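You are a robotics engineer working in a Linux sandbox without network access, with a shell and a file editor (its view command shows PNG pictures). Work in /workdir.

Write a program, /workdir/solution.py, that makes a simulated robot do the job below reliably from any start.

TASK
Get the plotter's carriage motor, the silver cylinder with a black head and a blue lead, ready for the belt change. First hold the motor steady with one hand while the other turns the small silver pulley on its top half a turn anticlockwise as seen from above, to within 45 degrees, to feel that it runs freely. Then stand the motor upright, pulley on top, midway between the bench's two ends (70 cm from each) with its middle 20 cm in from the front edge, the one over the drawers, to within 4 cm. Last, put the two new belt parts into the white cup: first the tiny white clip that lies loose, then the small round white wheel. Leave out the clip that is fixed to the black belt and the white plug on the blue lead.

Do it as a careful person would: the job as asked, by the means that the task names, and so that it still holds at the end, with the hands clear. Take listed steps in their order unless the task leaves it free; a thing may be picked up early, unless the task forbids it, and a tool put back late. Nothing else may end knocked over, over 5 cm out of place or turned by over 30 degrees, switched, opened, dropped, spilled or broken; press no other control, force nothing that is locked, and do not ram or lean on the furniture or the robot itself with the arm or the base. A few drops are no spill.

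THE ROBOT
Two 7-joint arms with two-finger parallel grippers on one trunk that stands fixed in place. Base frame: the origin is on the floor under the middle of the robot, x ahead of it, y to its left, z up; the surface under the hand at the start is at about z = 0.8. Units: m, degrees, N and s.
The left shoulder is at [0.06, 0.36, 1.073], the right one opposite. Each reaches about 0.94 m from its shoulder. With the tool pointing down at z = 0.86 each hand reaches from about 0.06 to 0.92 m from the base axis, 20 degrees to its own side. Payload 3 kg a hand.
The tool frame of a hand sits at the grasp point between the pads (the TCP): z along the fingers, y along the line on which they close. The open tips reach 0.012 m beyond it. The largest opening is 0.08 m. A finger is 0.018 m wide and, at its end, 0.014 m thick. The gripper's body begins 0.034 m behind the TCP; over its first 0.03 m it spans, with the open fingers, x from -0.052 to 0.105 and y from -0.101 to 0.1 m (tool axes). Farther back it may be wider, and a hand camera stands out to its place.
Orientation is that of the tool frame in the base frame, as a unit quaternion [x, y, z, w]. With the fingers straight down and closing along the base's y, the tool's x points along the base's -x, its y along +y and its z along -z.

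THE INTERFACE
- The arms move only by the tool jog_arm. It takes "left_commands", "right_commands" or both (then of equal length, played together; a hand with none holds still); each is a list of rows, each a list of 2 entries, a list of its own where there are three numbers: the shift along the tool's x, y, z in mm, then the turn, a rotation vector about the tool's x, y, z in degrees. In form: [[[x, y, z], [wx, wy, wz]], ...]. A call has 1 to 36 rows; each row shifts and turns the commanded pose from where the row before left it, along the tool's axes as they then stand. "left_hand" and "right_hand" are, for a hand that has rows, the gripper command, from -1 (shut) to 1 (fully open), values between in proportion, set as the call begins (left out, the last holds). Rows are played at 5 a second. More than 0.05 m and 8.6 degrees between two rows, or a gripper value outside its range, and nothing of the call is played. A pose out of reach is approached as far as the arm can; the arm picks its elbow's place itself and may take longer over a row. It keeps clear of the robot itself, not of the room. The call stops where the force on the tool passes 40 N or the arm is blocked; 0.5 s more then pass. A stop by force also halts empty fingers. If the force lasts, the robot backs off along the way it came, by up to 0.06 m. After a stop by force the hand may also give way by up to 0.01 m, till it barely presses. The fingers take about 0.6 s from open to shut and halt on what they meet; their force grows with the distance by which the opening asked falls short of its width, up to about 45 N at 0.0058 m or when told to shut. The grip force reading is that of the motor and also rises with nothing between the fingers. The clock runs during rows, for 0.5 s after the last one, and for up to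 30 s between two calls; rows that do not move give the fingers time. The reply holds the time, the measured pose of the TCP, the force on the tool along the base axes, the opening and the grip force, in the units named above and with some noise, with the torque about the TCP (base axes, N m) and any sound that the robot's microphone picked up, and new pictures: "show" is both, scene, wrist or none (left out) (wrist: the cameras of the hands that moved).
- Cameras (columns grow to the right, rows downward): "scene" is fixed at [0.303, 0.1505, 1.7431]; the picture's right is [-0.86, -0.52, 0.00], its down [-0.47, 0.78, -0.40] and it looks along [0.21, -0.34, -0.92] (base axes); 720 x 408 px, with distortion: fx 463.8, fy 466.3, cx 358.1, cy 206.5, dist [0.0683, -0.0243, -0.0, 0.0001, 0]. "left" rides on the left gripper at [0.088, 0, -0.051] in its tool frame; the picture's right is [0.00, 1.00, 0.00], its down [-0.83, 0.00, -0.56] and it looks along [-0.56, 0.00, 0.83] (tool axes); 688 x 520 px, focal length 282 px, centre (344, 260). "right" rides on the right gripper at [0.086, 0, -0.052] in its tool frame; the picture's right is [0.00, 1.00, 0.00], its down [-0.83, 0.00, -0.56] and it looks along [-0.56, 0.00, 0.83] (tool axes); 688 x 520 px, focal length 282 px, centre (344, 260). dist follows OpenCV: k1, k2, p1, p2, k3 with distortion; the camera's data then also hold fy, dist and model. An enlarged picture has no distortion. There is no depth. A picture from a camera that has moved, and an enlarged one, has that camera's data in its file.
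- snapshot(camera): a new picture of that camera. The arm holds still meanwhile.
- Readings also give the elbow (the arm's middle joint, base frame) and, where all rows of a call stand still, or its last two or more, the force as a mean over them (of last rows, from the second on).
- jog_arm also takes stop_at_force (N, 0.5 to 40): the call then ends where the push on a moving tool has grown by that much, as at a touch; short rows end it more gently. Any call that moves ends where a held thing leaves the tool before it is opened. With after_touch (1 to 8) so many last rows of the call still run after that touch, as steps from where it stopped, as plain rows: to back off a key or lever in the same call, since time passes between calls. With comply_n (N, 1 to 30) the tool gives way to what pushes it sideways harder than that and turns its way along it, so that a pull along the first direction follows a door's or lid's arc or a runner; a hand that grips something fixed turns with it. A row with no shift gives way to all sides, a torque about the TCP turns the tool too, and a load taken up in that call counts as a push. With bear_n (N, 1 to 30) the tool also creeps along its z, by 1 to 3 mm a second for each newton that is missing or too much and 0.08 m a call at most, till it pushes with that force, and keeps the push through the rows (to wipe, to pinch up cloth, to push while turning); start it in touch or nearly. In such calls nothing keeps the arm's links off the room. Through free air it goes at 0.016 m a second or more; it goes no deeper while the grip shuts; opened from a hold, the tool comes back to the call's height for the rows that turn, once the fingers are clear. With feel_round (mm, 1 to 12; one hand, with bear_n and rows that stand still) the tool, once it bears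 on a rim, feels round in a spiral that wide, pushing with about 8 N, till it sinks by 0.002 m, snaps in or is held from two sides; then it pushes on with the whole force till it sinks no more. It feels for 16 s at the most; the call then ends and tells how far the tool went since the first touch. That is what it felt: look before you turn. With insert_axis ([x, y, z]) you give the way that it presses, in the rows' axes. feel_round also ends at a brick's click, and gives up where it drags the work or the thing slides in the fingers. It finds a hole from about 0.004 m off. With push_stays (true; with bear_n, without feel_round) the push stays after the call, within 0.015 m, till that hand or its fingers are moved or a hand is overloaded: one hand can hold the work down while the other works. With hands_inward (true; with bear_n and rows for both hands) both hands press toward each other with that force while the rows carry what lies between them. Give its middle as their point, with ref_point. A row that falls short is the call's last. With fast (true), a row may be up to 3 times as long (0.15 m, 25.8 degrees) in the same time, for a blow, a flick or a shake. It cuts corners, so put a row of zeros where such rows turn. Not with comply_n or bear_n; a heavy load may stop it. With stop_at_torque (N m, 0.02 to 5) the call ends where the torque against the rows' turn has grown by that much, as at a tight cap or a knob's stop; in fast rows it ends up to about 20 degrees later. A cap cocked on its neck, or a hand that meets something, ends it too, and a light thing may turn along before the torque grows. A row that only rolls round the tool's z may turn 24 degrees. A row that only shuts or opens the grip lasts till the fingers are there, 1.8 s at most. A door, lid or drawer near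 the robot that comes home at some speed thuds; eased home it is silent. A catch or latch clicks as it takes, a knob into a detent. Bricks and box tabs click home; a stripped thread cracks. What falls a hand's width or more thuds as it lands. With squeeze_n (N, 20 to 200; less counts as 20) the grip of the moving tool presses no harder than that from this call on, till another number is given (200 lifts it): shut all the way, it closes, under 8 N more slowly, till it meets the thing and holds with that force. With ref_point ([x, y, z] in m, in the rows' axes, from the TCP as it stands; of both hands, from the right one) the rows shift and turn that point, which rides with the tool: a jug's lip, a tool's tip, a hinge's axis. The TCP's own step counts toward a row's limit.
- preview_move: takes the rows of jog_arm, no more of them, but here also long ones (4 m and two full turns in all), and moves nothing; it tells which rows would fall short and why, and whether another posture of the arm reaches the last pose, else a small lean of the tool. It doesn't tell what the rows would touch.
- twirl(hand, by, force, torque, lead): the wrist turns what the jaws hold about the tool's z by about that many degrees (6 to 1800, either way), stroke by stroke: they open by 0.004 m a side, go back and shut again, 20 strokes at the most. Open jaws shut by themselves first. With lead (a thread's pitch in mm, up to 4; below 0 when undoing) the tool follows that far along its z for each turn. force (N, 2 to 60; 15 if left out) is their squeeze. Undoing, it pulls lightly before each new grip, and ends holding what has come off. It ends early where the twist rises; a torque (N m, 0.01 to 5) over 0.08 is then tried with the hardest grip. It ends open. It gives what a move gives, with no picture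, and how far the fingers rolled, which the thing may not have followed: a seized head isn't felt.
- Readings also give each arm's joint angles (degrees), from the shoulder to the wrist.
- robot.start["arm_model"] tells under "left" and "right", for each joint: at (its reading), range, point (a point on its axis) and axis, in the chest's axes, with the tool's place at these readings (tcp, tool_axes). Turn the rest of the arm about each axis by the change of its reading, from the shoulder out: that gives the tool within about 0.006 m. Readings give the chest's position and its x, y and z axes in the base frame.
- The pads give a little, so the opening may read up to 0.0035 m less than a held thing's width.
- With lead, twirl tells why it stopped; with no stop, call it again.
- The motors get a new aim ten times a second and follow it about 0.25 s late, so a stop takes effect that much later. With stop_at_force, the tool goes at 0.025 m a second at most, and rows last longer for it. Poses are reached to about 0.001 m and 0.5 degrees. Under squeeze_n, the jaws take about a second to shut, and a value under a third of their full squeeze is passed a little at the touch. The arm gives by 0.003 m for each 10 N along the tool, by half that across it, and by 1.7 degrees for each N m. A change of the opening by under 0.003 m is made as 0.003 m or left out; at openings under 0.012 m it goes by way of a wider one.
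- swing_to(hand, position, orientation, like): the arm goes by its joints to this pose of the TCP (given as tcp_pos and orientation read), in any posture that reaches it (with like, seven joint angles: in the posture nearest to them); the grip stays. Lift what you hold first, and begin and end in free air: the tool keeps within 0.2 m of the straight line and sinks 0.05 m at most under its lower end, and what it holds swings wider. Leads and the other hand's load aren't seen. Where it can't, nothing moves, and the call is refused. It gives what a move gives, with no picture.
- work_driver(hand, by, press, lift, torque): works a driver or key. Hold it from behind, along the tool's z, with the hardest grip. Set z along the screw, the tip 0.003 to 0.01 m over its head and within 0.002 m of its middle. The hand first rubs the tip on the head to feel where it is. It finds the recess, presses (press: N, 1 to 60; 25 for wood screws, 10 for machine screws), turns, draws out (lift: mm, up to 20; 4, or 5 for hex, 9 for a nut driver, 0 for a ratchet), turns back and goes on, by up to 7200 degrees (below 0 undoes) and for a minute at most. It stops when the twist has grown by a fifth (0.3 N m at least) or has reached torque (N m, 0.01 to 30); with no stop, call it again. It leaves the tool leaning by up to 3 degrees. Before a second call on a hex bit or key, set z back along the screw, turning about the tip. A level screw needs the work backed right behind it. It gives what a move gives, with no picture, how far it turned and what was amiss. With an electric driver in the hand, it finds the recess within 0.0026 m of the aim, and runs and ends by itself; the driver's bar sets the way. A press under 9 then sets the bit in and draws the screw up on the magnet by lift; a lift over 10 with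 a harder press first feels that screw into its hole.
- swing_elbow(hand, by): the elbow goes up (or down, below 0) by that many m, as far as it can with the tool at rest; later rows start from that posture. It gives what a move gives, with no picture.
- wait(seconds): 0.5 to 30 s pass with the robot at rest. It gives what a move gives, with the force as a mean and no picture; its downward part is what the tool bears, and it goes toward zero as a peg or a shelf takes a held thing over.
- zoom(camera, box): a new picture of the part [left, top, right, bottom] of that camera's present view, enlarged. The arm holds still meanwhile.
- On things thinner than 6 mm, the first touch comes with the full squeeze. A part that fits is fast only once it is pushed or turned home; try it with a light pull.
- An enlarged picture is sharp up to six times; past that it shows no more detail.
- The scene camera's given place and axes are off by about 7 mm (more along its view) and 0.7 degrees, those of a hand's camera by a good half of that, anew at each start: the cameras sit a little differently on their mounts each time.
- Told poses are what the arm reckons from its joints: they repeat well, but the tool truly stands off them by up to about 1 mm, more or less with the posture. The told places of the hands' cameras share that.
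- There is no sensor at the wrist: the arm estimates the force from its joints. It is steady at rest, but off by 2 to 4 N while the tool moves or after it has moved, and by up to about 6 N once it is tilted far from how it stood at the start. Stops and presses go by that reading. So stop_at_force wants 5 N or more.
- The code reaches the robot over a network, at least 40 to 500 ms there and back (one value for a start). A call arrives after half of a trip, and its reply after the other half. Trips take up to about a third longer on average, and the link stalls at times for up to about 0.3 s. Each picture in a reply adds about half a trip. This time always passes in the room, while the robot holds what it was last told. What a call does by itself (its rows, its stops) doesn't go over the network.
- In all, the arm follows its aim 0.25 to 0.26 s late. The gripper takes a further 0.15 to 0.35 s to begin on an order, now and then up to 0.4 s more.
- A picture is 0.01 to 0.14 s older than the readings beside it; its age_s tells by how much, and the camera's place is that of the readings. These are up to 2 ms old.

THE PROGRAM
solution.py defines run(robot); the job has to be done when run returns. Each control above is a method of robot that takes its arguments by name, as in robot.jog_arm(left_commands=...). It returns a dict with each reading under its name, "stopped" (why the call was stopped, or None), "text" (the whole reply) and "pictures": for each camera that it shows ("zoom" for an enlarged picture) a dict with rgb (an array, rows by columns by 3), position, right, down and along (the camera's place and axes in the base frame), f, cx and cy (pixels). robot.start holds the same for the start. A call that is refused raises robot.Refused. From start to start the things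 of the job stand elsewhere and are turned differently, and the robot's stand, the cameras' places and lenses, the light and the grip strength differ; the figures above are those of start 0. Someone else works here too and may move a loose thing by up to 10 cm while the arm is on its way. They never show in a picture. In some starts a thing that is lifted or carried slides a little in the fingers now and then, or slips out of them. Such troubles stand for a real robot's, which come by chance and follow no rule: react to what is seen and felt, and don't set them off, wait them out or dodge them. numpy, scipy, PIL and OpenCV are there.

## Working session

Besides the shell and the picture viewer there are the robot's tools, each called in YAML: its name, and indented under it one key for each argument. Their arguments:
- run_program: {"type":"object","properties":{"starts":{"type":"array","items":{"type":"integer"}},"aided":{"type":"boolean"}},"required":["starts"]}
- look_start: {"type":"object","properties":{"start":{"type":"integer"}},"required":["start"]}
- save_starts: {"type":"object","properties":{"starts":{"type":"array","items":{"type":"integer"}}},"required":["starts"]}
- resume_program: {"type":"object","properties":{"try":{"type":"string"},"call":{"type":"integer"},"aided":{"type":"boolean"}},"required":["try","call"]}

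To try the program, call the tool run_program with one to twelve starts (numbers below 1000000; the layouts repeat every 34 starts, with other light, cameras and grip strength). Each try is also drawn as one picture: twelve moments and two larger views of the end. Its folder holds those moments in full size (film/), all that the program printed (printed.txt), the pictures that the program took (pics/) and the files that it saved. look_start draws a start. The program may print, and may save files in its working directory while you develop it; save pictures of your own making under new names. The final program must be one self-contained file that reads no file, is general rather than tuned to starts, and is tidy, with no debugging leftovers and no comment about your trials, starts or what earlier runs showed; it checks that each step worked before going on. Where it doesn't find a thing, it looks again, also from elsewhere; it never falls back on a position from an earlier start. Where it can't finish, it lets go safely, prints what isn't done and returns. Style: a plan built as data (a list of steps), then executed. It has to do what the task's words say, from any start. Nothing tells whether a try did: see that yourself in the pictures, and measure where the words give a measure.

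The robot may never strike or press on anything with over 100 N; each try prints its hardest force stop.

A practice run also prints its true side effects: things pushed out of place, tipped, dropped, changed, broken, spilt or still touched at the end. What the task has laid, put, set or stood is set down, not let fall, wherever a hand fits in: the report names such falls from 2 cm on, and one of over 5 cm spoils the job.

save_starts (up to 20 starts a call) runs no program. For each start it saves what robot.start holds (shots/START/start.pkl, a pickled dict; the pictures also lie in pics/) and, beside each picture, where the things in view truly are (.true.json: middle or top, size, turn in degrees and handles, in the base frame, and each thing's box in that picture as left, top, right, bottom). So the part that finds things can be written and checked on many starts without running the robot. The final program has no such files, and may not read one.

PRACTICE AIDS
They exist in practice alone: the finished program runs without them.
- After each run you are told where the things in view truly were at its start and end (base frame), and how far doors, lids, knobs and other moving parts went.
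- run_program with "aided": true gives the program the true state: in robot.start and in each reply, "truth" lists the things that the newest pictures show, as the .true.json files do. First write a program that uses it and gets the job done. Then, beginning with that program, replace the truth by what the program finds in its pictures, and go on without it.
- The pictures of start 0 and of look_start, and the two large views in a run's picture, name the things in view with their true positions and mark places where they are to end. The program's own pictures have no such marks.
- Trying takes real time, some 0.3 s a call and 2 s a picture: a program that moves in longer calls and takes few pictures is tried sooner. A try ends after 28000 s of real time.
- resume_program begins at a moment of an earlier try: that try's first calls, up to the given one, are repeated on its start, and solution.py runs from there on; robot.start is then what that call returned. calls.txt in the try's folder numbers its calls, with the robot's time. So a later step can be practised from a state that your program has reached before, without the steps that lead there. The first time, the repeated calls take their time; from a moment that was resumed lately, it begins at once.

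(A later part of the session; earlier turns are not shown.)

View /workdir/dev/m.png

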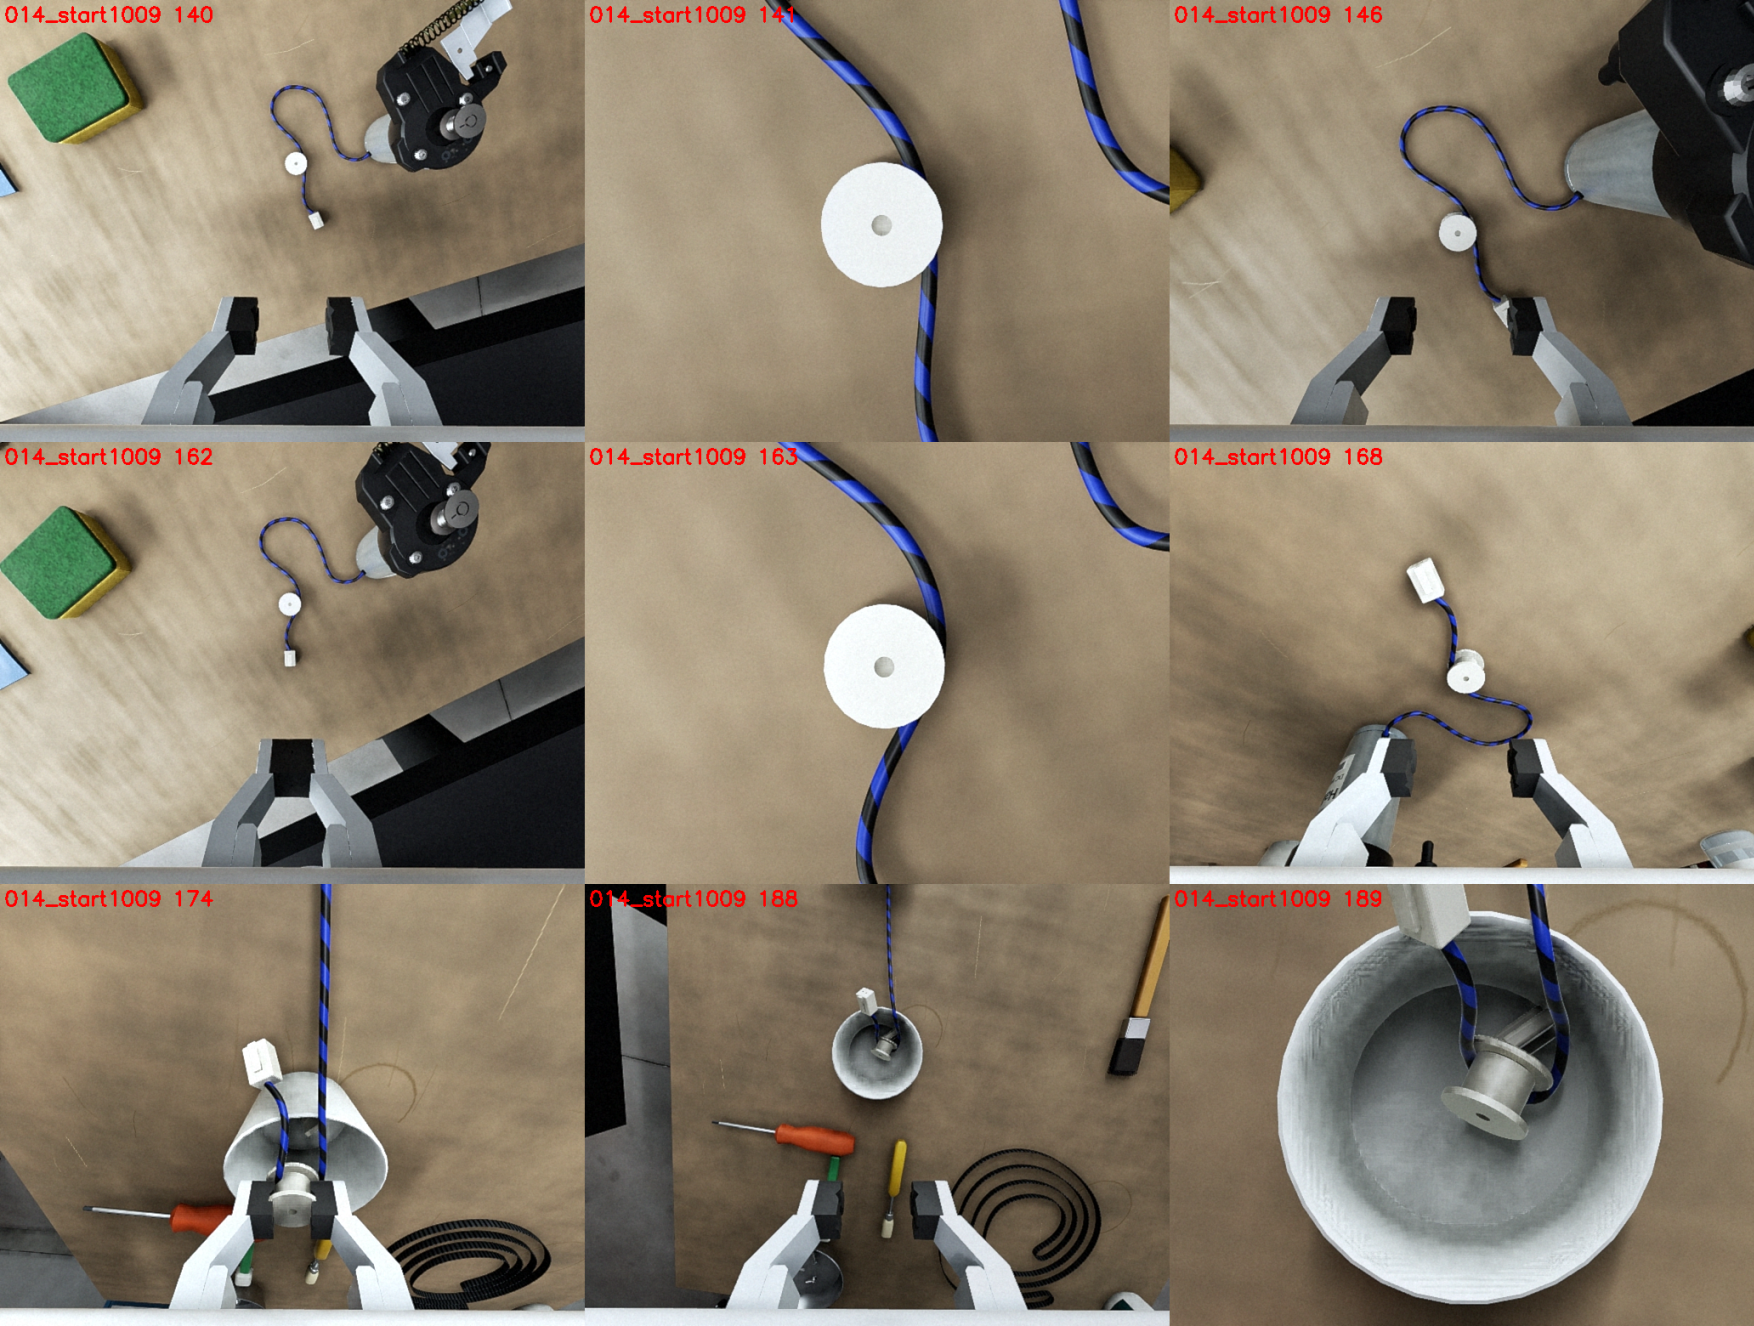

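```bash
cd /workdir; ls; ls src dev; wc -l src/*.py; cat src/e_job.py
```

```text
dev
pics
runs
shots
solution.py
src
start0
dev:
ba.pkl
ba.py
base.py
col.py
cz.pkl
ds.py
e1.py
e2.py
e3.py
ed.py
ex1.py
ex2.py
ex3.py
ex4.py
head.py
kin.py
lg.py
m.png
m0.png
m1.png
m2.png
mont.py
p1.py
p2.py
p3.py
p4.py
p5.py
p6.py
p7.py
p8.py
pad.pkl
pad.py
pad2.py
pad3.py
pk.py
pz.pkl
q1.py
q2.py
q3.py
q4.py
q5.py
q6.py
q7.py
q8.py
q9.py
sh.py
sm.py
t1.py
t2.py
t3.py
t4.py
t5.py
tab.py
tab2.py
tv.py
x1.py
x2.py
x3.py
x4.py

src:
a_shapes.py
b_vision.py
build.sh
c_arm.py
clean.py
d_plan.py
e_job.py
z_dev.py
   191 src/a_shapes.py
   345 src/b_vision.py
   224 src/c_arm.py
  1422 src/clean.py
   156 src/d_plan.py
   506 src/e_job.py
    65 src/z_dev.py
  2909 total
# --------------------------------------------------------------------- job

# Camera places for a look over the whole bench, as x, y, height and pitch, and shifts for further looks.
SURVEY = {
    "left": [(0.30, 0.45, 0.45, -14), (0.33, 0.12, 0.35, -22), (0.60, 0.25, 0.37, -22)],
    "right": [(0.30, -0.45, 0.45, -14), (0.33, -0.18, 0.35, -22), (0.60, -0.32, 0.37, -22), (0.60, -0.03, 0.37, -22)],
}
SURVEY_SHIFTS = [(0, 0), (0.03, -0.04), (-0.03, 0.05), (0.05, -0.08)]
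STROKE = 45
PULLEY_OPENING = 0.032
# The least area (mm2) that each part adds to what shows in the cup.
LEAST_AREA = {"clip": 30, "wheel": 130}


class Job:
    """What is known of the bench, and the steps of the job."""

    def __init__(self, robot):
        self.robot = robot
        self.left, self.right = self.arms = Arm(robot, "left"), Arm(robot, "right")
        self.surveys = 0
        self.views, self.seen, self.tried = [], [], []
        self.bench = self.clutter = self.motor = self.pulley = self.cup = self.contents = self.first_mark = None
        self.turned = 0
        self.loads, self.last_seen = {}, {}
        self.area_without, self.released = {}, set()

    # ---- looking

    def alone(self, arm):
        """The arm, with the other one out of its way unless that holds something."""
        for other in self.arms:
            if other is not arm and other not in self.loads:
                other.park()
        return arm

    def free_arms(self):
        return [arm for arm in self.arms if arm not in self.loads]

    def survey(self):
        """Look the whole bench over, each time from other places."""
        shift = SURVEY_SHIFTS[self.surveys % len(SURVEY_SHIFTS)]
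        self.surveys += 1
        self.views = []
        for arm in self.free_arms():
            self.alone(arm).ready()
            if arm.opening < 0.078:
                arm.open(0.08)
            views = []
            for x, y, height, pitch in SURVEY[arm.side]:
                pose = camera_pose(np.add((x, y), shift), height, 0, pitch)
                if arm.reaches([pose]):
                    arm.move([pose])
                    views.append(arm.picture())
            if not views:
                raise Failed(f"the {arm.side} hand cannot get a view of the bench")
            if arm.offset is None:
                arm.calibrate(views)
            self.views += map(arm.interpret, views)
        self.bench = self.bench or find_bench(self.views)
        if self.bench is None:
            raise Failed("the bench's edges were not found")
        self.clutter = clutter(self.views, self.bench)
        self.seen = sightings(self.views, self.bench)
        self.tell_from_clutter()

    def tell_from_clutter(self):
        for thing, reach in ((self.motor, 0.05), (self.cup, 0.06)):
            if thing:
                self.clutter = self.clutter[distance(self.clutter[:, :2], thing.xy) > reach]
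                self.seen = [(eye, blob) for eye, blob in self.seen if not hides(thing, eye, blob.xy)]

    def look_down_on(self, xy, height):
        """A free arm and its view from straight above the place, or (None, None)."""
        for arm in sorted(self.free_arms(), key=lambda a: distance(a.shoulder[:2], xy) + 0.08 * a.sign):
            view = self.alone(arm).look_down_on(xy, height)
            if view:
                return arm, view
        return None, None

    def locate(self, name, shape, known, turns=(0,)):
        """A tall thing, the arm above it and its view: where it was, else wherever a survey suggests."""
        def guesses():
            if known:
                yield known
            for again in range(3):
                if again or known:
                    self.survey()
                yield from likely_places(self.views, self.bench, shape, turns[::3], 3)

        for guess in guesses():
            for _ in range(3):
                arm, view = self.look_down_on(guess.xy, shape.level + 0.22)
                guess = view and view.find(guess, 0.13, turns)
                if not guess or guess.score < 0.6:
                    break
                if distance(guess.xy, view.eye[:2]) < 0.02:
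                    return guess, arm, view
        raise Failed(f"the {name} was not found")

    def locate_motor(self):
        self.motor = self.locate("motor", MOTOR, self.motor, np.arange(0, 360, 5))[0]
        self.tell_from_clutter()

    def locate_cup(self):
        """Find the cup and look at what lies in it."""
        self.cup, arm, view = self.locate("cup", CUP, self.cup)
        self.contents = cup_contents(arm.magnify(view, at_height(self.cup.xy, 0), 0.06), self.cup)
        self.tell_from_clutter()

    def locate_part(self, name):
        """The part as seen from above and points on whatever lies round it, or None."""
        for again in range(3):
            if again:
                self.survey()
            places = [blob.xy for blob in sorted(small_things(self.seen), key=lambda b: unlikeness(b, name))[:5]]
            if name in self.last_seen and not again:
                places = [self.last_seen[name]]
            ruled_out = []
            for xy in places:
                found = self.search_round(xy, name, ruled_out)
                if found:
                    self.last_seen[name] = found[0].xy
                    return found
        return None

    def search_round(self, xy, name, ruled_out):
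        """Look closely at the small white things near a place; those that are not the part are ruled out."""
        for _ in range(5):
            arm, view = self.look_down_on(self.view_point(xy), 0.27)
            if view is None:
                break
            tall = [self.refit(view, thing) for thing in (self.motor, self.cup)]
            blobs = [blob for blob in white_blobs(view, Grid.around(xy, 0.16, 0.0007), tall)
                     if misfit(blob, name) < 0.008 and all(distance(blob.xy, other) > 0.012 for other in ruled_out)]
            if not blobs:
                break
            xy = min(blobs, key=lambda blob: unlikeness(blob, name)).xy
            if distance(self.view_point(xy), view.eye[:2]) < 0.015:
                close, grid = arm.magnify(view, at_height(xy, 0), 0.045), Grid.around(xy, 0.03, 0.00025)
                blobs = white_blobs(close, grid, tall) + white_blobs(close, grid, tall, WHITE)
                parts = [as_part(blob, name) for blob in blobs]
                if any(parts):
                    part = max(filter(None, parts), key=lambda found: found.score)
                    return part, surroundings(view, part, tall)
                ruled_out.append(xy)
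        return None

    def view_point(self, xy):
        """Where to look from to see a place on the bench past the cup's rim."""
        away = xy - self.cup.xy
        return xy + heading(bearing(away))[:2] * max(0, 1.5 * (0.062 - np.linalg.norm(away)))

    @staticmethod
    def refit(view, thing):
        found = view.find(thing, 0.008)
        return found if found.score > 0.55 else thing

    @staticmethod
    def confirm(arm, name, thing, least):
        """The thing as the hand's camera sees it now; it must still show about where it was."""
        view = arm.look()
        found = view.find(thing, 0.02)
        sight = at_height(thing.xy, thing.shape.level) - view.eye
        across = np.linalg.norm(np.cross(np.r_[found.xy - thing.xy, 0], sight)) / np.linalg.norm(sight)
        if found.score < least or across > 0.011:
            raise Failed(f"the {name} is no longer where it was")
        return found

    def obstacles(self, without=None, lowest=0.02):
        """Points on all that stands on the bench, but for one thing."""
        points = self.clutter[self.clutter[:, 2] > BENCH_Z + lowest - 0.001]
        things = [Thing(SMALL_THING, blob.xy) for blob in small_things(self.seen) if blob.sightings > 1]
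        if without:
            points = points[distance(points[:, :2], without.xy) > 0.025]
            things = [thing for thing in things if distance(thing.xy, without.xy) > 0.015]
        things += [thing for thing in (self.motor, self.cup) if thing is not without]
        return np.vstack([points, *(thing.skin() for thing in things)])

    def take_stock(self):
        self.survey()
        self.locate_cup()

    # ---- holding and letting go

    def check_grip(self, arm):
        if arm.is_empty():
            raise Failed(f"the {self.loads[arm].name} slipped out")

    def carry(self, arm, way):
        try:
            arm.move(way, step=0.02)
        finally:
            self.last_seen[self.loads[arm].name] = arm.pose.p[:2]
        self.check_grip(arm)

    def set_down(self, arm, xy):
        """Lower the load till it stands on the bench, and let it go."""
        load = self.loads[arm]
        arm.creep(Pose(at_height(xy, load.hang - 0.001), arm.aim.R), step=0.002)
        arm.open(min(arm.gap, load.width + 0.018))
        del self.loads[arm]
        arm.withdraw()

    def let_go(self):
        """Put down what the hands hold and get them clear of the bench."""
        for arm in (self.right, self.left):
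            if arm.is_empty():
                self.loads.pop(arm, None)
            elif arm not in self.loads:
                arm.open(arm.gap)
            elif self.loads[arm].name == "motor":
                self.set_down(arm, arm.aim.p)
            else:
                self.set_aside(arm, arm.aim.p[:2])
            arm.withdraw()

    # ---- the motor

    def motor_goal(self):
        """Where the motor's axis has to stand."""
        middle = (spin(UP, self.motor.yaw) @ MOTOR_MIDDLE)[:2]
        return self.bench.front + GOAL_INSET * self.bench.inward - middle

    def hold_motor(self):
        arm = self.left
        if arm in self.loads:
            return
        self.locate_motor()
        self.alone(arm).ready()
        arm.open(0.08)
        for hold in hold_options(self.motor, self.obstacles(without=self.motor))[:10]:
            pose, goal = hold_pose(self.motor.xy, hold), hold_pose(self.motor_goal(), hold)
            try:
                arm.swing(raised(backed(pose, 0.07)), HOLD_JOINTS)
            except self.robot.Refused:
                continue
            if arm.reaches([backed(pose, 0.07), pose, goal, backed(goal, 0.07), raised(backed(goal, 0.07))]):
                break
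        else:
            raise Failed("the motor cannot be reached from the side")
        seen = self.confirm(arm, "motor", self.motor, 0.45)
        pose = hold_pose((seen.xy + self.motor.xy) / 2, hold)
        arm.move([backed(pose, 0.07)], step=0.02)
        self.confirm(arm, "motor", self.motor, 0.45)
        if arm.creep(pose):
            raise Failed("the hand met something on its way to the motor")
        self.confirm(arm, "motor", self.motor, 0.25)
        if abs(arm.shut(40) - BARREL_WIDTH) > 0.005:
            raise Failed("the fingers did not close on the motor's barrel")
        self.loads[arm] = Load("motor", BARREL_WIDTH, 0.025, arm.pose)

    def read_turn(self, facing):
        """Look at the held motor from above and update where its pulley is and how far it has turned."""
        view = self.right.look_down_on(self.motor.xy, MOTOR.level + 0.20, facing)
        found = view and view.find(self.motor, 0.015, np.arange(-15, 16, 3))
        if not found or found.score < 0.35:
            raise Failed("the held motor cannot be seen from above")
        self.motor = found
        close = self.right.magnify(view, at_height(found.xy, PULLEY.level), 0.03)
        self.pulley = close.find(Thing(PULLEY, found.xy), 0.01)
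        if self.pulley.score < 0.5:
            raise Failed("the pulley was not found")
        mark = pulley_mark(close, self.pulley)
        if mark is not None and self.first_mark is None:
            self.first_mark = mark - found.yaw - self.turned
        elif mark is not None:
            self.turned += wrap(mark - found.yaw - self.first_mark - self.turned)

    def stroke_pulley(self, angle, facing):
        """Turn the pulley by the angle, in strokes with a new grip for each."""
        arm, count = self.right, int(abs(angle) / (STROKE + 3)) + 1
        step = angle / count

        def route(middle):
            first, last = (turn_pose(self.pulley.xy, middle + side * step / 2) for side in (-1, 1))
            return [raised(backed(first, 0.05)), backed(first, 0.03), first, last, backed(last, 0.07)]

        middle = arm.first_in_reach([(abs(turn), facing + turn) for turn in (0, 12, -8, 24, 34)], route)
        if middle is None:
            raise Failed("the pulley is out of reach")
        entry, near, first, last, _ = route(middle)
        arm.open(PULLEY_OPENING)
        arm.move([entry, near], step=0.02)
        if arm.creep(first):
            raise Failed("the hand met something on its way to the pulley")
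        for stroke in range(count):
            if stroke:
                arm.move([first])
            if abs(arm.shut(20) - PULLEY_WIDTH) > 0.004:
                raise Failed("the fingers did not close on the pulley")
            self.check_grip(self.left)
            arm.jog(arm.rows([last], 0.02, 6))
            self.turned += wrap(attitude(arm.pose)[0] - attitude(first)[0])
            arm.open(PULLEY_OPENING)
        arm.withdraw()

    def turn_pulley(self, angle):
        self.hold_motor()
        facing = attitude(self.left.pose)[0] + 168
        self.read_turn(facing)
        for _ in range(3):
            if abs(angle - self.turned) < 18:
                return
            self.stroke_pulley(angle - self.turned, facing)
            self.read_turn(facing)
        if abs(angle - self.turned) > 30:
            raise Failed(f"the pulley has turned by {self.turned:.0f} degrees")

    def motor_spot(self):
        """The goal, shifted a little if that leaves more room to the things beside it."""
        goal, points = self.motor_goal(), self.obstacles(without=self.motor)
        spots = [goal + reach * heading(a)[:2] for reach in (0, 0.008, 0.015) for a in range(0, 360, 45)]
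        return min(spots, key=lambda xy: distance(xy, goal) + 2 * max(0, 0.07 - distance(points[:, :2], xy).min()))

    def motor_stands(self):
        """Whether the motor stands free and upright at its place."""
        if self.left in self.loads:
            return False
        self.locate_motor()
        return distance(self.motor.xy, self.motor_goal()) < 0.026

    def stand_motor(self):
        if self.motor_stands():
            return
        self.hold_motor()
        arm = self.alone(self.left)
        spot, points = self.motor_spot(), self.obstacles(without=self.motor, lowest=0.01)
        end = moved(arm.aim, np.r_[spot - self.motor.xy, 0])
        self.carry(arm, low_way(arm, [arm.aim, end], self.loads[arm], points, 0.008, 0.004))
        self.motor = replace(self.motor, xy=spot)
        self.set_down(arm, end.p)
        if not self.motor_stands():
            raise Failed("the motor does not stand at its place")

    # ---- the parts

    def pick(self, name, part, around):
        """Take the part, if possible with a hand that also reaches the cup, and return that arm."""
        points = nearby(np.vstack([self.obstacles(without=part), around]), part.xy, 0.25)
        options = {arm: grasp_options(arm, part, points, self.tried) for arm in self.arms}

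        def effort(arm):
            axes = tool_axes(bearing(self.cup.xy - arm.shoulder[:2]), 0)
            strain = max(arm.strain(Pose(at_height(self.cup.xy, height), axes)) for height in (0.03, 0.1))
            return min((cost for cost, _ in options[arm]), default=np.inf) + (strain ** 2 if strain < 1 else 2.5)

        def route(grasp):
            return [raised(backed(grasp.pose, 0.12)), backed(grasp.pose, 0.12), backed(grasp.pose, 0.06), grasp.pose]

        for arm in sorted(self.arms, key=effort):
            self.alone(arm).ready()
            grasp = arm.first_in_reach(options[arm], route)
            if grasp:
                break
        else:
            raise Failed(f"the {name} is out of reach")
        self.tried.append(grasp.pose)
        arm.open(grasp.opening)
        arm.move(route(grasp)[:1])
        arm.move(route(grasp)[1:-1], step=0.02)
        seen = self.confirm(arm, name, part, 0.15)
        pose = moved(grasp.pose, np.r_[(seen.xy - part.xy) / 2, 0])
        if arm.creep(pose) and distance(arm.pose.p, pose.p) > 0.003:
            raise Failed(f"the hand met something on its way to the {name}")
        width = arm.shut(25)
        if not 0.003 < width < max(part.shape.size) + 0.004:
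            raise Failed(f"the fingers did not close on the {name}")
        self.loads[arm] = Load(name, width, 0.013, arm.pose)
        self.area_without.setdefault(name, self.contents.area)
        self.seen = [(eye, blob) for eye, blob in self.seen if distance(blob.xy, part.xy) > 0.017]
        self.clutter = self.clutter[distance(self.clutter[:, :2], part.xy) > 0.025]
        return arm

    def carry_to(self, arm, ends, points):
        """Carry the load to just short of the first of the end poses that can be reached; returns that, or None."""
        load = self.loads[arm]
        start = load.backed_clear(arm.aim, points) if load.rise_needed(arm.aim, points, 0.005) > 0 else arm.aim
        for end in ends:
            options = carry_options(arm, self.bench, start, load.backed_clear(end, points), load, points)
            way = arm.first_in_reach(options, lambda poses: [start, *poses[::4], poses[-1], end], 4)
            if way:
                self.carry(arm, [start, *way])
                return end
        return None

    def set_aside(self, arm, towards):
        """Put the load down on the free spot nearest to a place, where both hands reach it."""
        load, points = self.loads[arm], self.obstacles(lowest=0)
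        grid, top = bench_grid(self.bench, 0.03, margin=0.09)
        spots = [xy for xy in grid.xy[top]
                 if all(either.strain(Pose(at_height(xy, 0.02), TOOL_DOWN)) < 0.9 for either in self.arms)]
        spots.sort(key=lambda xy: distance(xy, towards) + 10 * max(0, 0.07 - distance(points[:, :2], xy).min()))
        ends = []
        for xy, turn in itertools.product(spots[:12], (0, -45, 45)):
            turn += bearing(xy - arm.shoulder[:2]) - bearing(load.origin.p - arm.shoulder)
            ends.append(Pose(at_height(xy, load.hang), spin(UP, turn) @ load.origin.R))
        ends = [end for end in ends if approach_room(end, arm.gap, nearby(points, end.p[:2], 0.2)) > 0.008]
        end = self.carry_to(arm, [*ends, load.origin], self.obstacles())
        if end is None:
            raise Failed(f"there is no way to put the {load.name} down")
        self.set_down(arm, end.p)

    def carry_to_cup(self, arm):
        """Bring the load above the cup; returns the pose in which to let it go, or None if that is out of reach."""
        load = self.loads[arm]
        for _ in range(4):
            options = drop_options(arm, self.cup, self.contents, load, self.obstacles(without=self.cup))
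            ends = [pose for _, pose in sorted(options, key=lambda option: option[0])[:8]]
            rim_level = Grid.around(self.cup.xy, 0.14, 0.014).points(CUP.level).reshape(-1, 3)
            end = self.carry_to(arm, ends, np.vstack([self.obstacles(), nearby(rim_level, self.cup.xy, 0.14)]))
            if end is None:
                return None
            found = arm.look().find(self.cup, 0.12)
            if found.score > 0.45 and distance(found.xy, self.cup.xy) < 0.007:
                return moved(end, np.r_[found.xy - self.cup.xy, 0])
            if found.score <= 0.45:
                view = arm.look_down_on(self.cup.xy, CUP.level + 0.22)
                found = view and view.find(self.cup, 0.13)
                if not found or found.score < 0.55:
                    break
            self.cup = found
        raise Failed("the cup is no longer where it was")

    def release_in_cup(self, arm, pose):
        """Go down into the cup, ease the grip there, and open wider where the cup leaves room for that."""
        load = self.loads[arm]
        arm.creep(pose)
        self.check_grip(arm)
        if arm.pose.p[2] - load.hang > BENCH_Z + CUP.level - 0.015:
            raise Failed(f"the {load.name} did not go down into the cup")
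        arm.open(max(0.012, load.width + RELEASE))
        del self.loads[arm]
        self.released.add(load.name)
        way_out = [backed(arm.aim, length) for length in np.arange(0, 0.05, 0.002)]
        arm.move([first_fit_in_cup(self.cup, way_out, WIDE_RELEASE + 0.002)], step=0.005)
        arm.open(WIDE_RELEASE)
        arm.withdraw()

    def shows_in_cup(self, name):
        self.locate_cup()
        return self.contents.area > self.area_without.get(name, np.inf) + LEAST_AREA[name]

    def put_in_cup(self, name):
        for _ in range(4):
            if self.shows_in_cup(name):
                return
            found = self.locate_part(name)
            if not found and name in self.released:
                print(f"The {name} was let go in the cup and is nowhere on the bench, but it does not show clearly.")
                return
            if not found:
                raise Failed(f"the {name} was not found")
            arm = self.pick(name, *found)
            pose = self.carry_to_cup(arm)
            if pose:
                self.release_in_cup(arm, pose)
            else:
                self.set_aside(arm, (self.last_seen[name] + self.cup.xy) / 2)
        raise Failed(f"the {name} is not in the cup")

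    def clear_hands(self):
        for arm in self.arms:
            arm.park()


Step = namedtuple("Step", "text action arguments", defaults=((),))

PLAN = [
    Step("look the bench over", Job.take_stock),
    Step("hold the motor steady", Job.hold_motor),
    Step("turn the pulley half a turn anticlockwise", Job.turn_pulley, (180,)),
    Step("stand the motor at its place", Job.stand_motor),
    Step("look the bench over again", Job.survey),
    Step("put the clip into the cup", Job.put_in_cup, ("clip",)),
    Step("put the wheel into the cup", Job.put_in_cup, ("wheel",)),
    Step("see that the motor still stands at its place", Job.stand_motor),
    Step("get the hands clear", Job.clear_hands),
]
ATTEMPTS = 8


def attempt(job, action, *arguments):
    """Do something; returns what went wrong, or None."""
    try:
        action(job, *arguments)
    except (Failed, job.robot.Refused) as trouble:
        return str(trouble)
    return None


def run(robot):
    job = Job(robot)
    for number, step in enumerate(PLAN):
        for _ in range(ATTEMPTS):
            trouble = attempt(job, step.action, *step.arguments)
            if trouble is None:
                break
            print(f"{step.text}: {trouble}")
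            for _ in range(3):
                if attempt(job, Job.let_go) is None:
                    break
        else:
            print("Not done: " + "; ".join(later.text for later in PLAN[number:]))
            return
    print("The job is done.")
```

```bash
cd /workdir; cat src/d_plan.py
```

```text
# ---------------------------------------------------------------- planning

Grasp = namedtuple("Grasp", "pose opening")
Hold = namedtuple("Hold", "facing pitch height")

HOLD_JOINTS = [5, 20, 30, 125, 130, 42, 20]
HOLD_FACING = 116
RELEASE = 0.004
WIDE_RELEASE = 0.03
# Ways to stand in the cup, as the hand's pitch and how far ahead of the cup's middle it is.
LEANS = [(0, 0), (-15, -0.008), (15, 0.008), (-8, -0.012), (8, 0.012)]


@dataclass
class Load:
    """A thing in a hand, with the pose in which it was taken off the bench."""
    name: str
    width: float
    radius: float
    origin: Pose

    @property
    def hang(self):
        return self.origin.p[2] - BENCH_Z

    def rise_needed(self, pose, points, margin):
        """How far the hand must rise for itself and the load to be above the points."""
        near = nearby(points, pose.p[:2], 0.25)
        body = np.array([[(-self.radius, -self.radius, -self.hang), (self.radius, self.radius, 0)]])
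        axes = pose.R @ self.origin.R.T @ spin(UP, attitude(self.origin)[0])
        return max(rise_needed(pose, hand_boxes(self.width), near, margin),
                   rise_needed(Pose(pose.p, axes), body, near, margin))

    def backed_clear(self, pose, points):
        """The pose, backed out along the fingers until the load can go sideways."""
        for length in np.arange(0.025, 0.2, 0.005):
            if self.rise_needed(backed(pose, length), points, 0.01) <= 0:
                break
        return backed(pose, length)


def nearby(points, xy, reach):
    return points[distance(points[:, :2], xy) < reach]


def approach_room(pose, opening, points, backs=(0, 0.015, 0.03, 0.05, 0.08, 0.12)):
    """The hand's least clearance on its way in to the pose."""
    boxes = hand_boxes(opening)
    return min(clearance(backed(pose, back), boxes, points) for back in backs)


def hold_pose(xy, hold):
    """The pose that takes the motor's barrel from the side, with the camera on top."""
    return Pose(at_height(xy, hold.height) + 0.003 * heading(hold.facing), tool_axes(hold.facing, hold.pitch))


def hold_options(motor, points):
    """The ways to hold the motor that keep clear of its head and of the points, the best first."""
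    head = motor.skin(0.003)
    head = head[head[:, 2] > BENCH_Z + 0.066]
    head = head[(distance(head[:, :2], motor.xy) > 0.026) | (head[:, 2] > BENCH_Z + 0.08)]
    options = []
    for hold in itertools.starmap(Hold, itertools.product(range(60, 230, 7), (-75, -70), (0.060, 0.055, 0.050))):
        pose = hold_pose(motor.xy, hold)
        from_head = approach_room(pose, 0.08, head, (0, 0.02, 0.05))
        from_rest = approach_room(pose, 0.08, points, (0, 0.03, 0.07))
        cost = abs(hold.facing - HOLD_FACING) / 40 + (hold.pitch + 75) / 25 + (0.060 - hold.height) * 20
        options.append((cost + 400 * max(0, 0.005 - from_head) + 150 * max(0, 0.006 - from_rest), hold))
    return [hold for _, hold in sorted(options)]


def turn_pose(xy, facing):
    """The pose that takes the pulley, leaning away from the hand that holds the motor."""
    axes = tool_axes(facing, -40)
    return Pose(at_height(xy, PULLEY.level - 0.003) - 0.003 * axes[:, 2], axes)


def grasp_options(arm, part, points, tried):
    """(cost, grasp) pairs for taking a part from above; poses like those tried before cost more."""
    length, breadth = part.shape.size
    turns = range(0, 360, 15) if length == breadth else [a + b for a in range(0, 360, 90) for b in (0, -15, 15)]
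    options = []
    for turn, pitch in itertools.product(turns, (0, -12, -24, -35, 12)):
        width = breadth if abs(wrap(turn, 180)) < 45 else length
        askew = 0 if length == breadth else abs(wrap(turn, 90))
        axes = tool_axes(part.yaw + turn, pitch)
        tip = at_height(part.xy, min(0.003, part.shape.level / 4) + 0.009 * abs(axes[2, 0]))
        pose = Pose(tip - 0.012 * axes[:, 2] + 0.003 * np.r_[axes[:2, 2], 0], axes)
        strain = max(arm.strain(pose), arm.strain(raised(backed(pose, 0.07))))
        if strain > 1:
            continue
        repeats = sum(distance(pose.p, old.p) < 0.01 and np.linalg.norm(turn_between(pose, old)) < 25 for old in tried)
        for spare in (0.018, 0.011):
            opening = width + spare + askew / 5000
            room = approach_room(pose, opening, points)
            cost = strain ** 2 + abs(pitch) / 40 + askew / 30 + (0.018 - spare) * 50 + (width - breadth) * 80
            cost += 80 * max(0, 0.015 - room) + 500 * max(0, 0.004 - room) + 0.6 * repeats
            options.append((cost, Grasp(pose, opening)))
    return options


def first_fit_in_cup(cup, poses, opening):
    """The first of the poses at which the fingers, opened that wide, keep off the cup's wall; else the last."""
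    wall, boxes = Thing(CUP_INSIDE, cup.xy).skin(0.002), hand_boxes(opening)
    return next((pose for pose in poses if clearance(pose, boxes, wall) > 0.001), poses[-1])


def drop_options(arm, cup, contents, load, points):
    """(cost, pose) pairs for letting go low in the cup, beside what lies there or leaving room for more."""
    inside = np.array([at_height(cup.xy + xy, CUP_FLOOR + PART_HEIGHT) for xy in contents.places]).reshape(-1, 3)
    points = nearby(points, cup.xy, 0.2)
    heights = np.arange(load.hang + CUP_FLOOR + 0.002, CUP.level, 0.001)
    options = []
    for pitch, ahead in LEANS:
        poses = [Pose(at_height(cup.xy + (ahead, 0), height), tool_axes(0, pitch)) for height in heights]
        height = first_fit_in_cup(cup, poses, load.width + RELEASE).p[2] - BENCH_Z
        for facing in range(-180, 180, 20):
            pose = Pose(at_height(cup.xy, height) + ahead * heading(facing), tool_axes(facing, pitch))
            pose = moved(pose, UP * max(0, load.rise_needed(pose, inside, 0.002)))
            strain = max(arm.strain(pose), arm.strain(backed(pose, 0.07)))
            if strain < 1:
                room = approach_room(pose, WIDE_RELEASE, points, (0, 0.03, 0.06))
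                cost = strain ** 2 + abs(arm.twist(pose) - arm.twist(load.origin)) / 300 + 150 * max(0, 0.02 - room)
                cost += 50 * (pose.p[2] - BENCH_Z) + abs(pitch - attitude(load.origin)[1]) / 200
                options.append((cost - (0 if len(inside) else 60 * abs(ahead)), pose))
    return options


def low_way(arm, stops, load, points, lowest, margin):
    """Poses through the stops, as low as the hand and its load clear the points."""
    way = []
    for a, b in zip(stops, stops[1:]):
        count = int(max(distance(a.p[:2], b.p[:2]) / 0.02, abs(arm.twist(b) - arm.twist(a)) / 7)) + 1
        way += arm.between(a, b, np.arange(count) / count)
    way = [Pose(at_height(pose.p, load.hang + lowest), pose.R) for pose in (*way, stops[-1])]
    rises = np.array([max(0, load.rise_needed(pose, points, margin)) for pose in way])
    rises = maximum_filter1d(rises, 3)
    rises = np.max(rises - 0.02 * np.abs(np.subtract.outer(range(len(way)), range(len(way)))), axis=1)
    return [moved(pose, rise * UP) for pose, rise in zip(way, rises)]


def carry_options(arm, bench, start, end, load, points):
    """(cost, way) pairs for carrying a part low and away from the bench's edges."""
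    across = heading(bearing(end.p - start.p) + 90)
    middle = arm.between(start, end, (0.25, 0.75))
    options = []
    for detour in (0, -0.06, 0.06, -0.11, 0.11, -0.16, 0.16):
        way = low_way(arm, [start, *(moved(pose, detour * across) for pose in middle), end], load, points, 0.025, 0.01)
        places = np.array([pose.p for pose in way])
        if max(map(arm.strain, way)) < 1.05 and (detour == 0 or on_bench(bench, places[:, :2], 0.06).all()):
            near_edge = ~on_bench(bench, places[:, :2], 0.09)
            cost = np.sum(places[:, 2] - BENCH_Z + 0.02 * near_edge) + 5 * places[:, 2].max() + abs(detour)
            options.append((cost, way + [end]))
    return options
```

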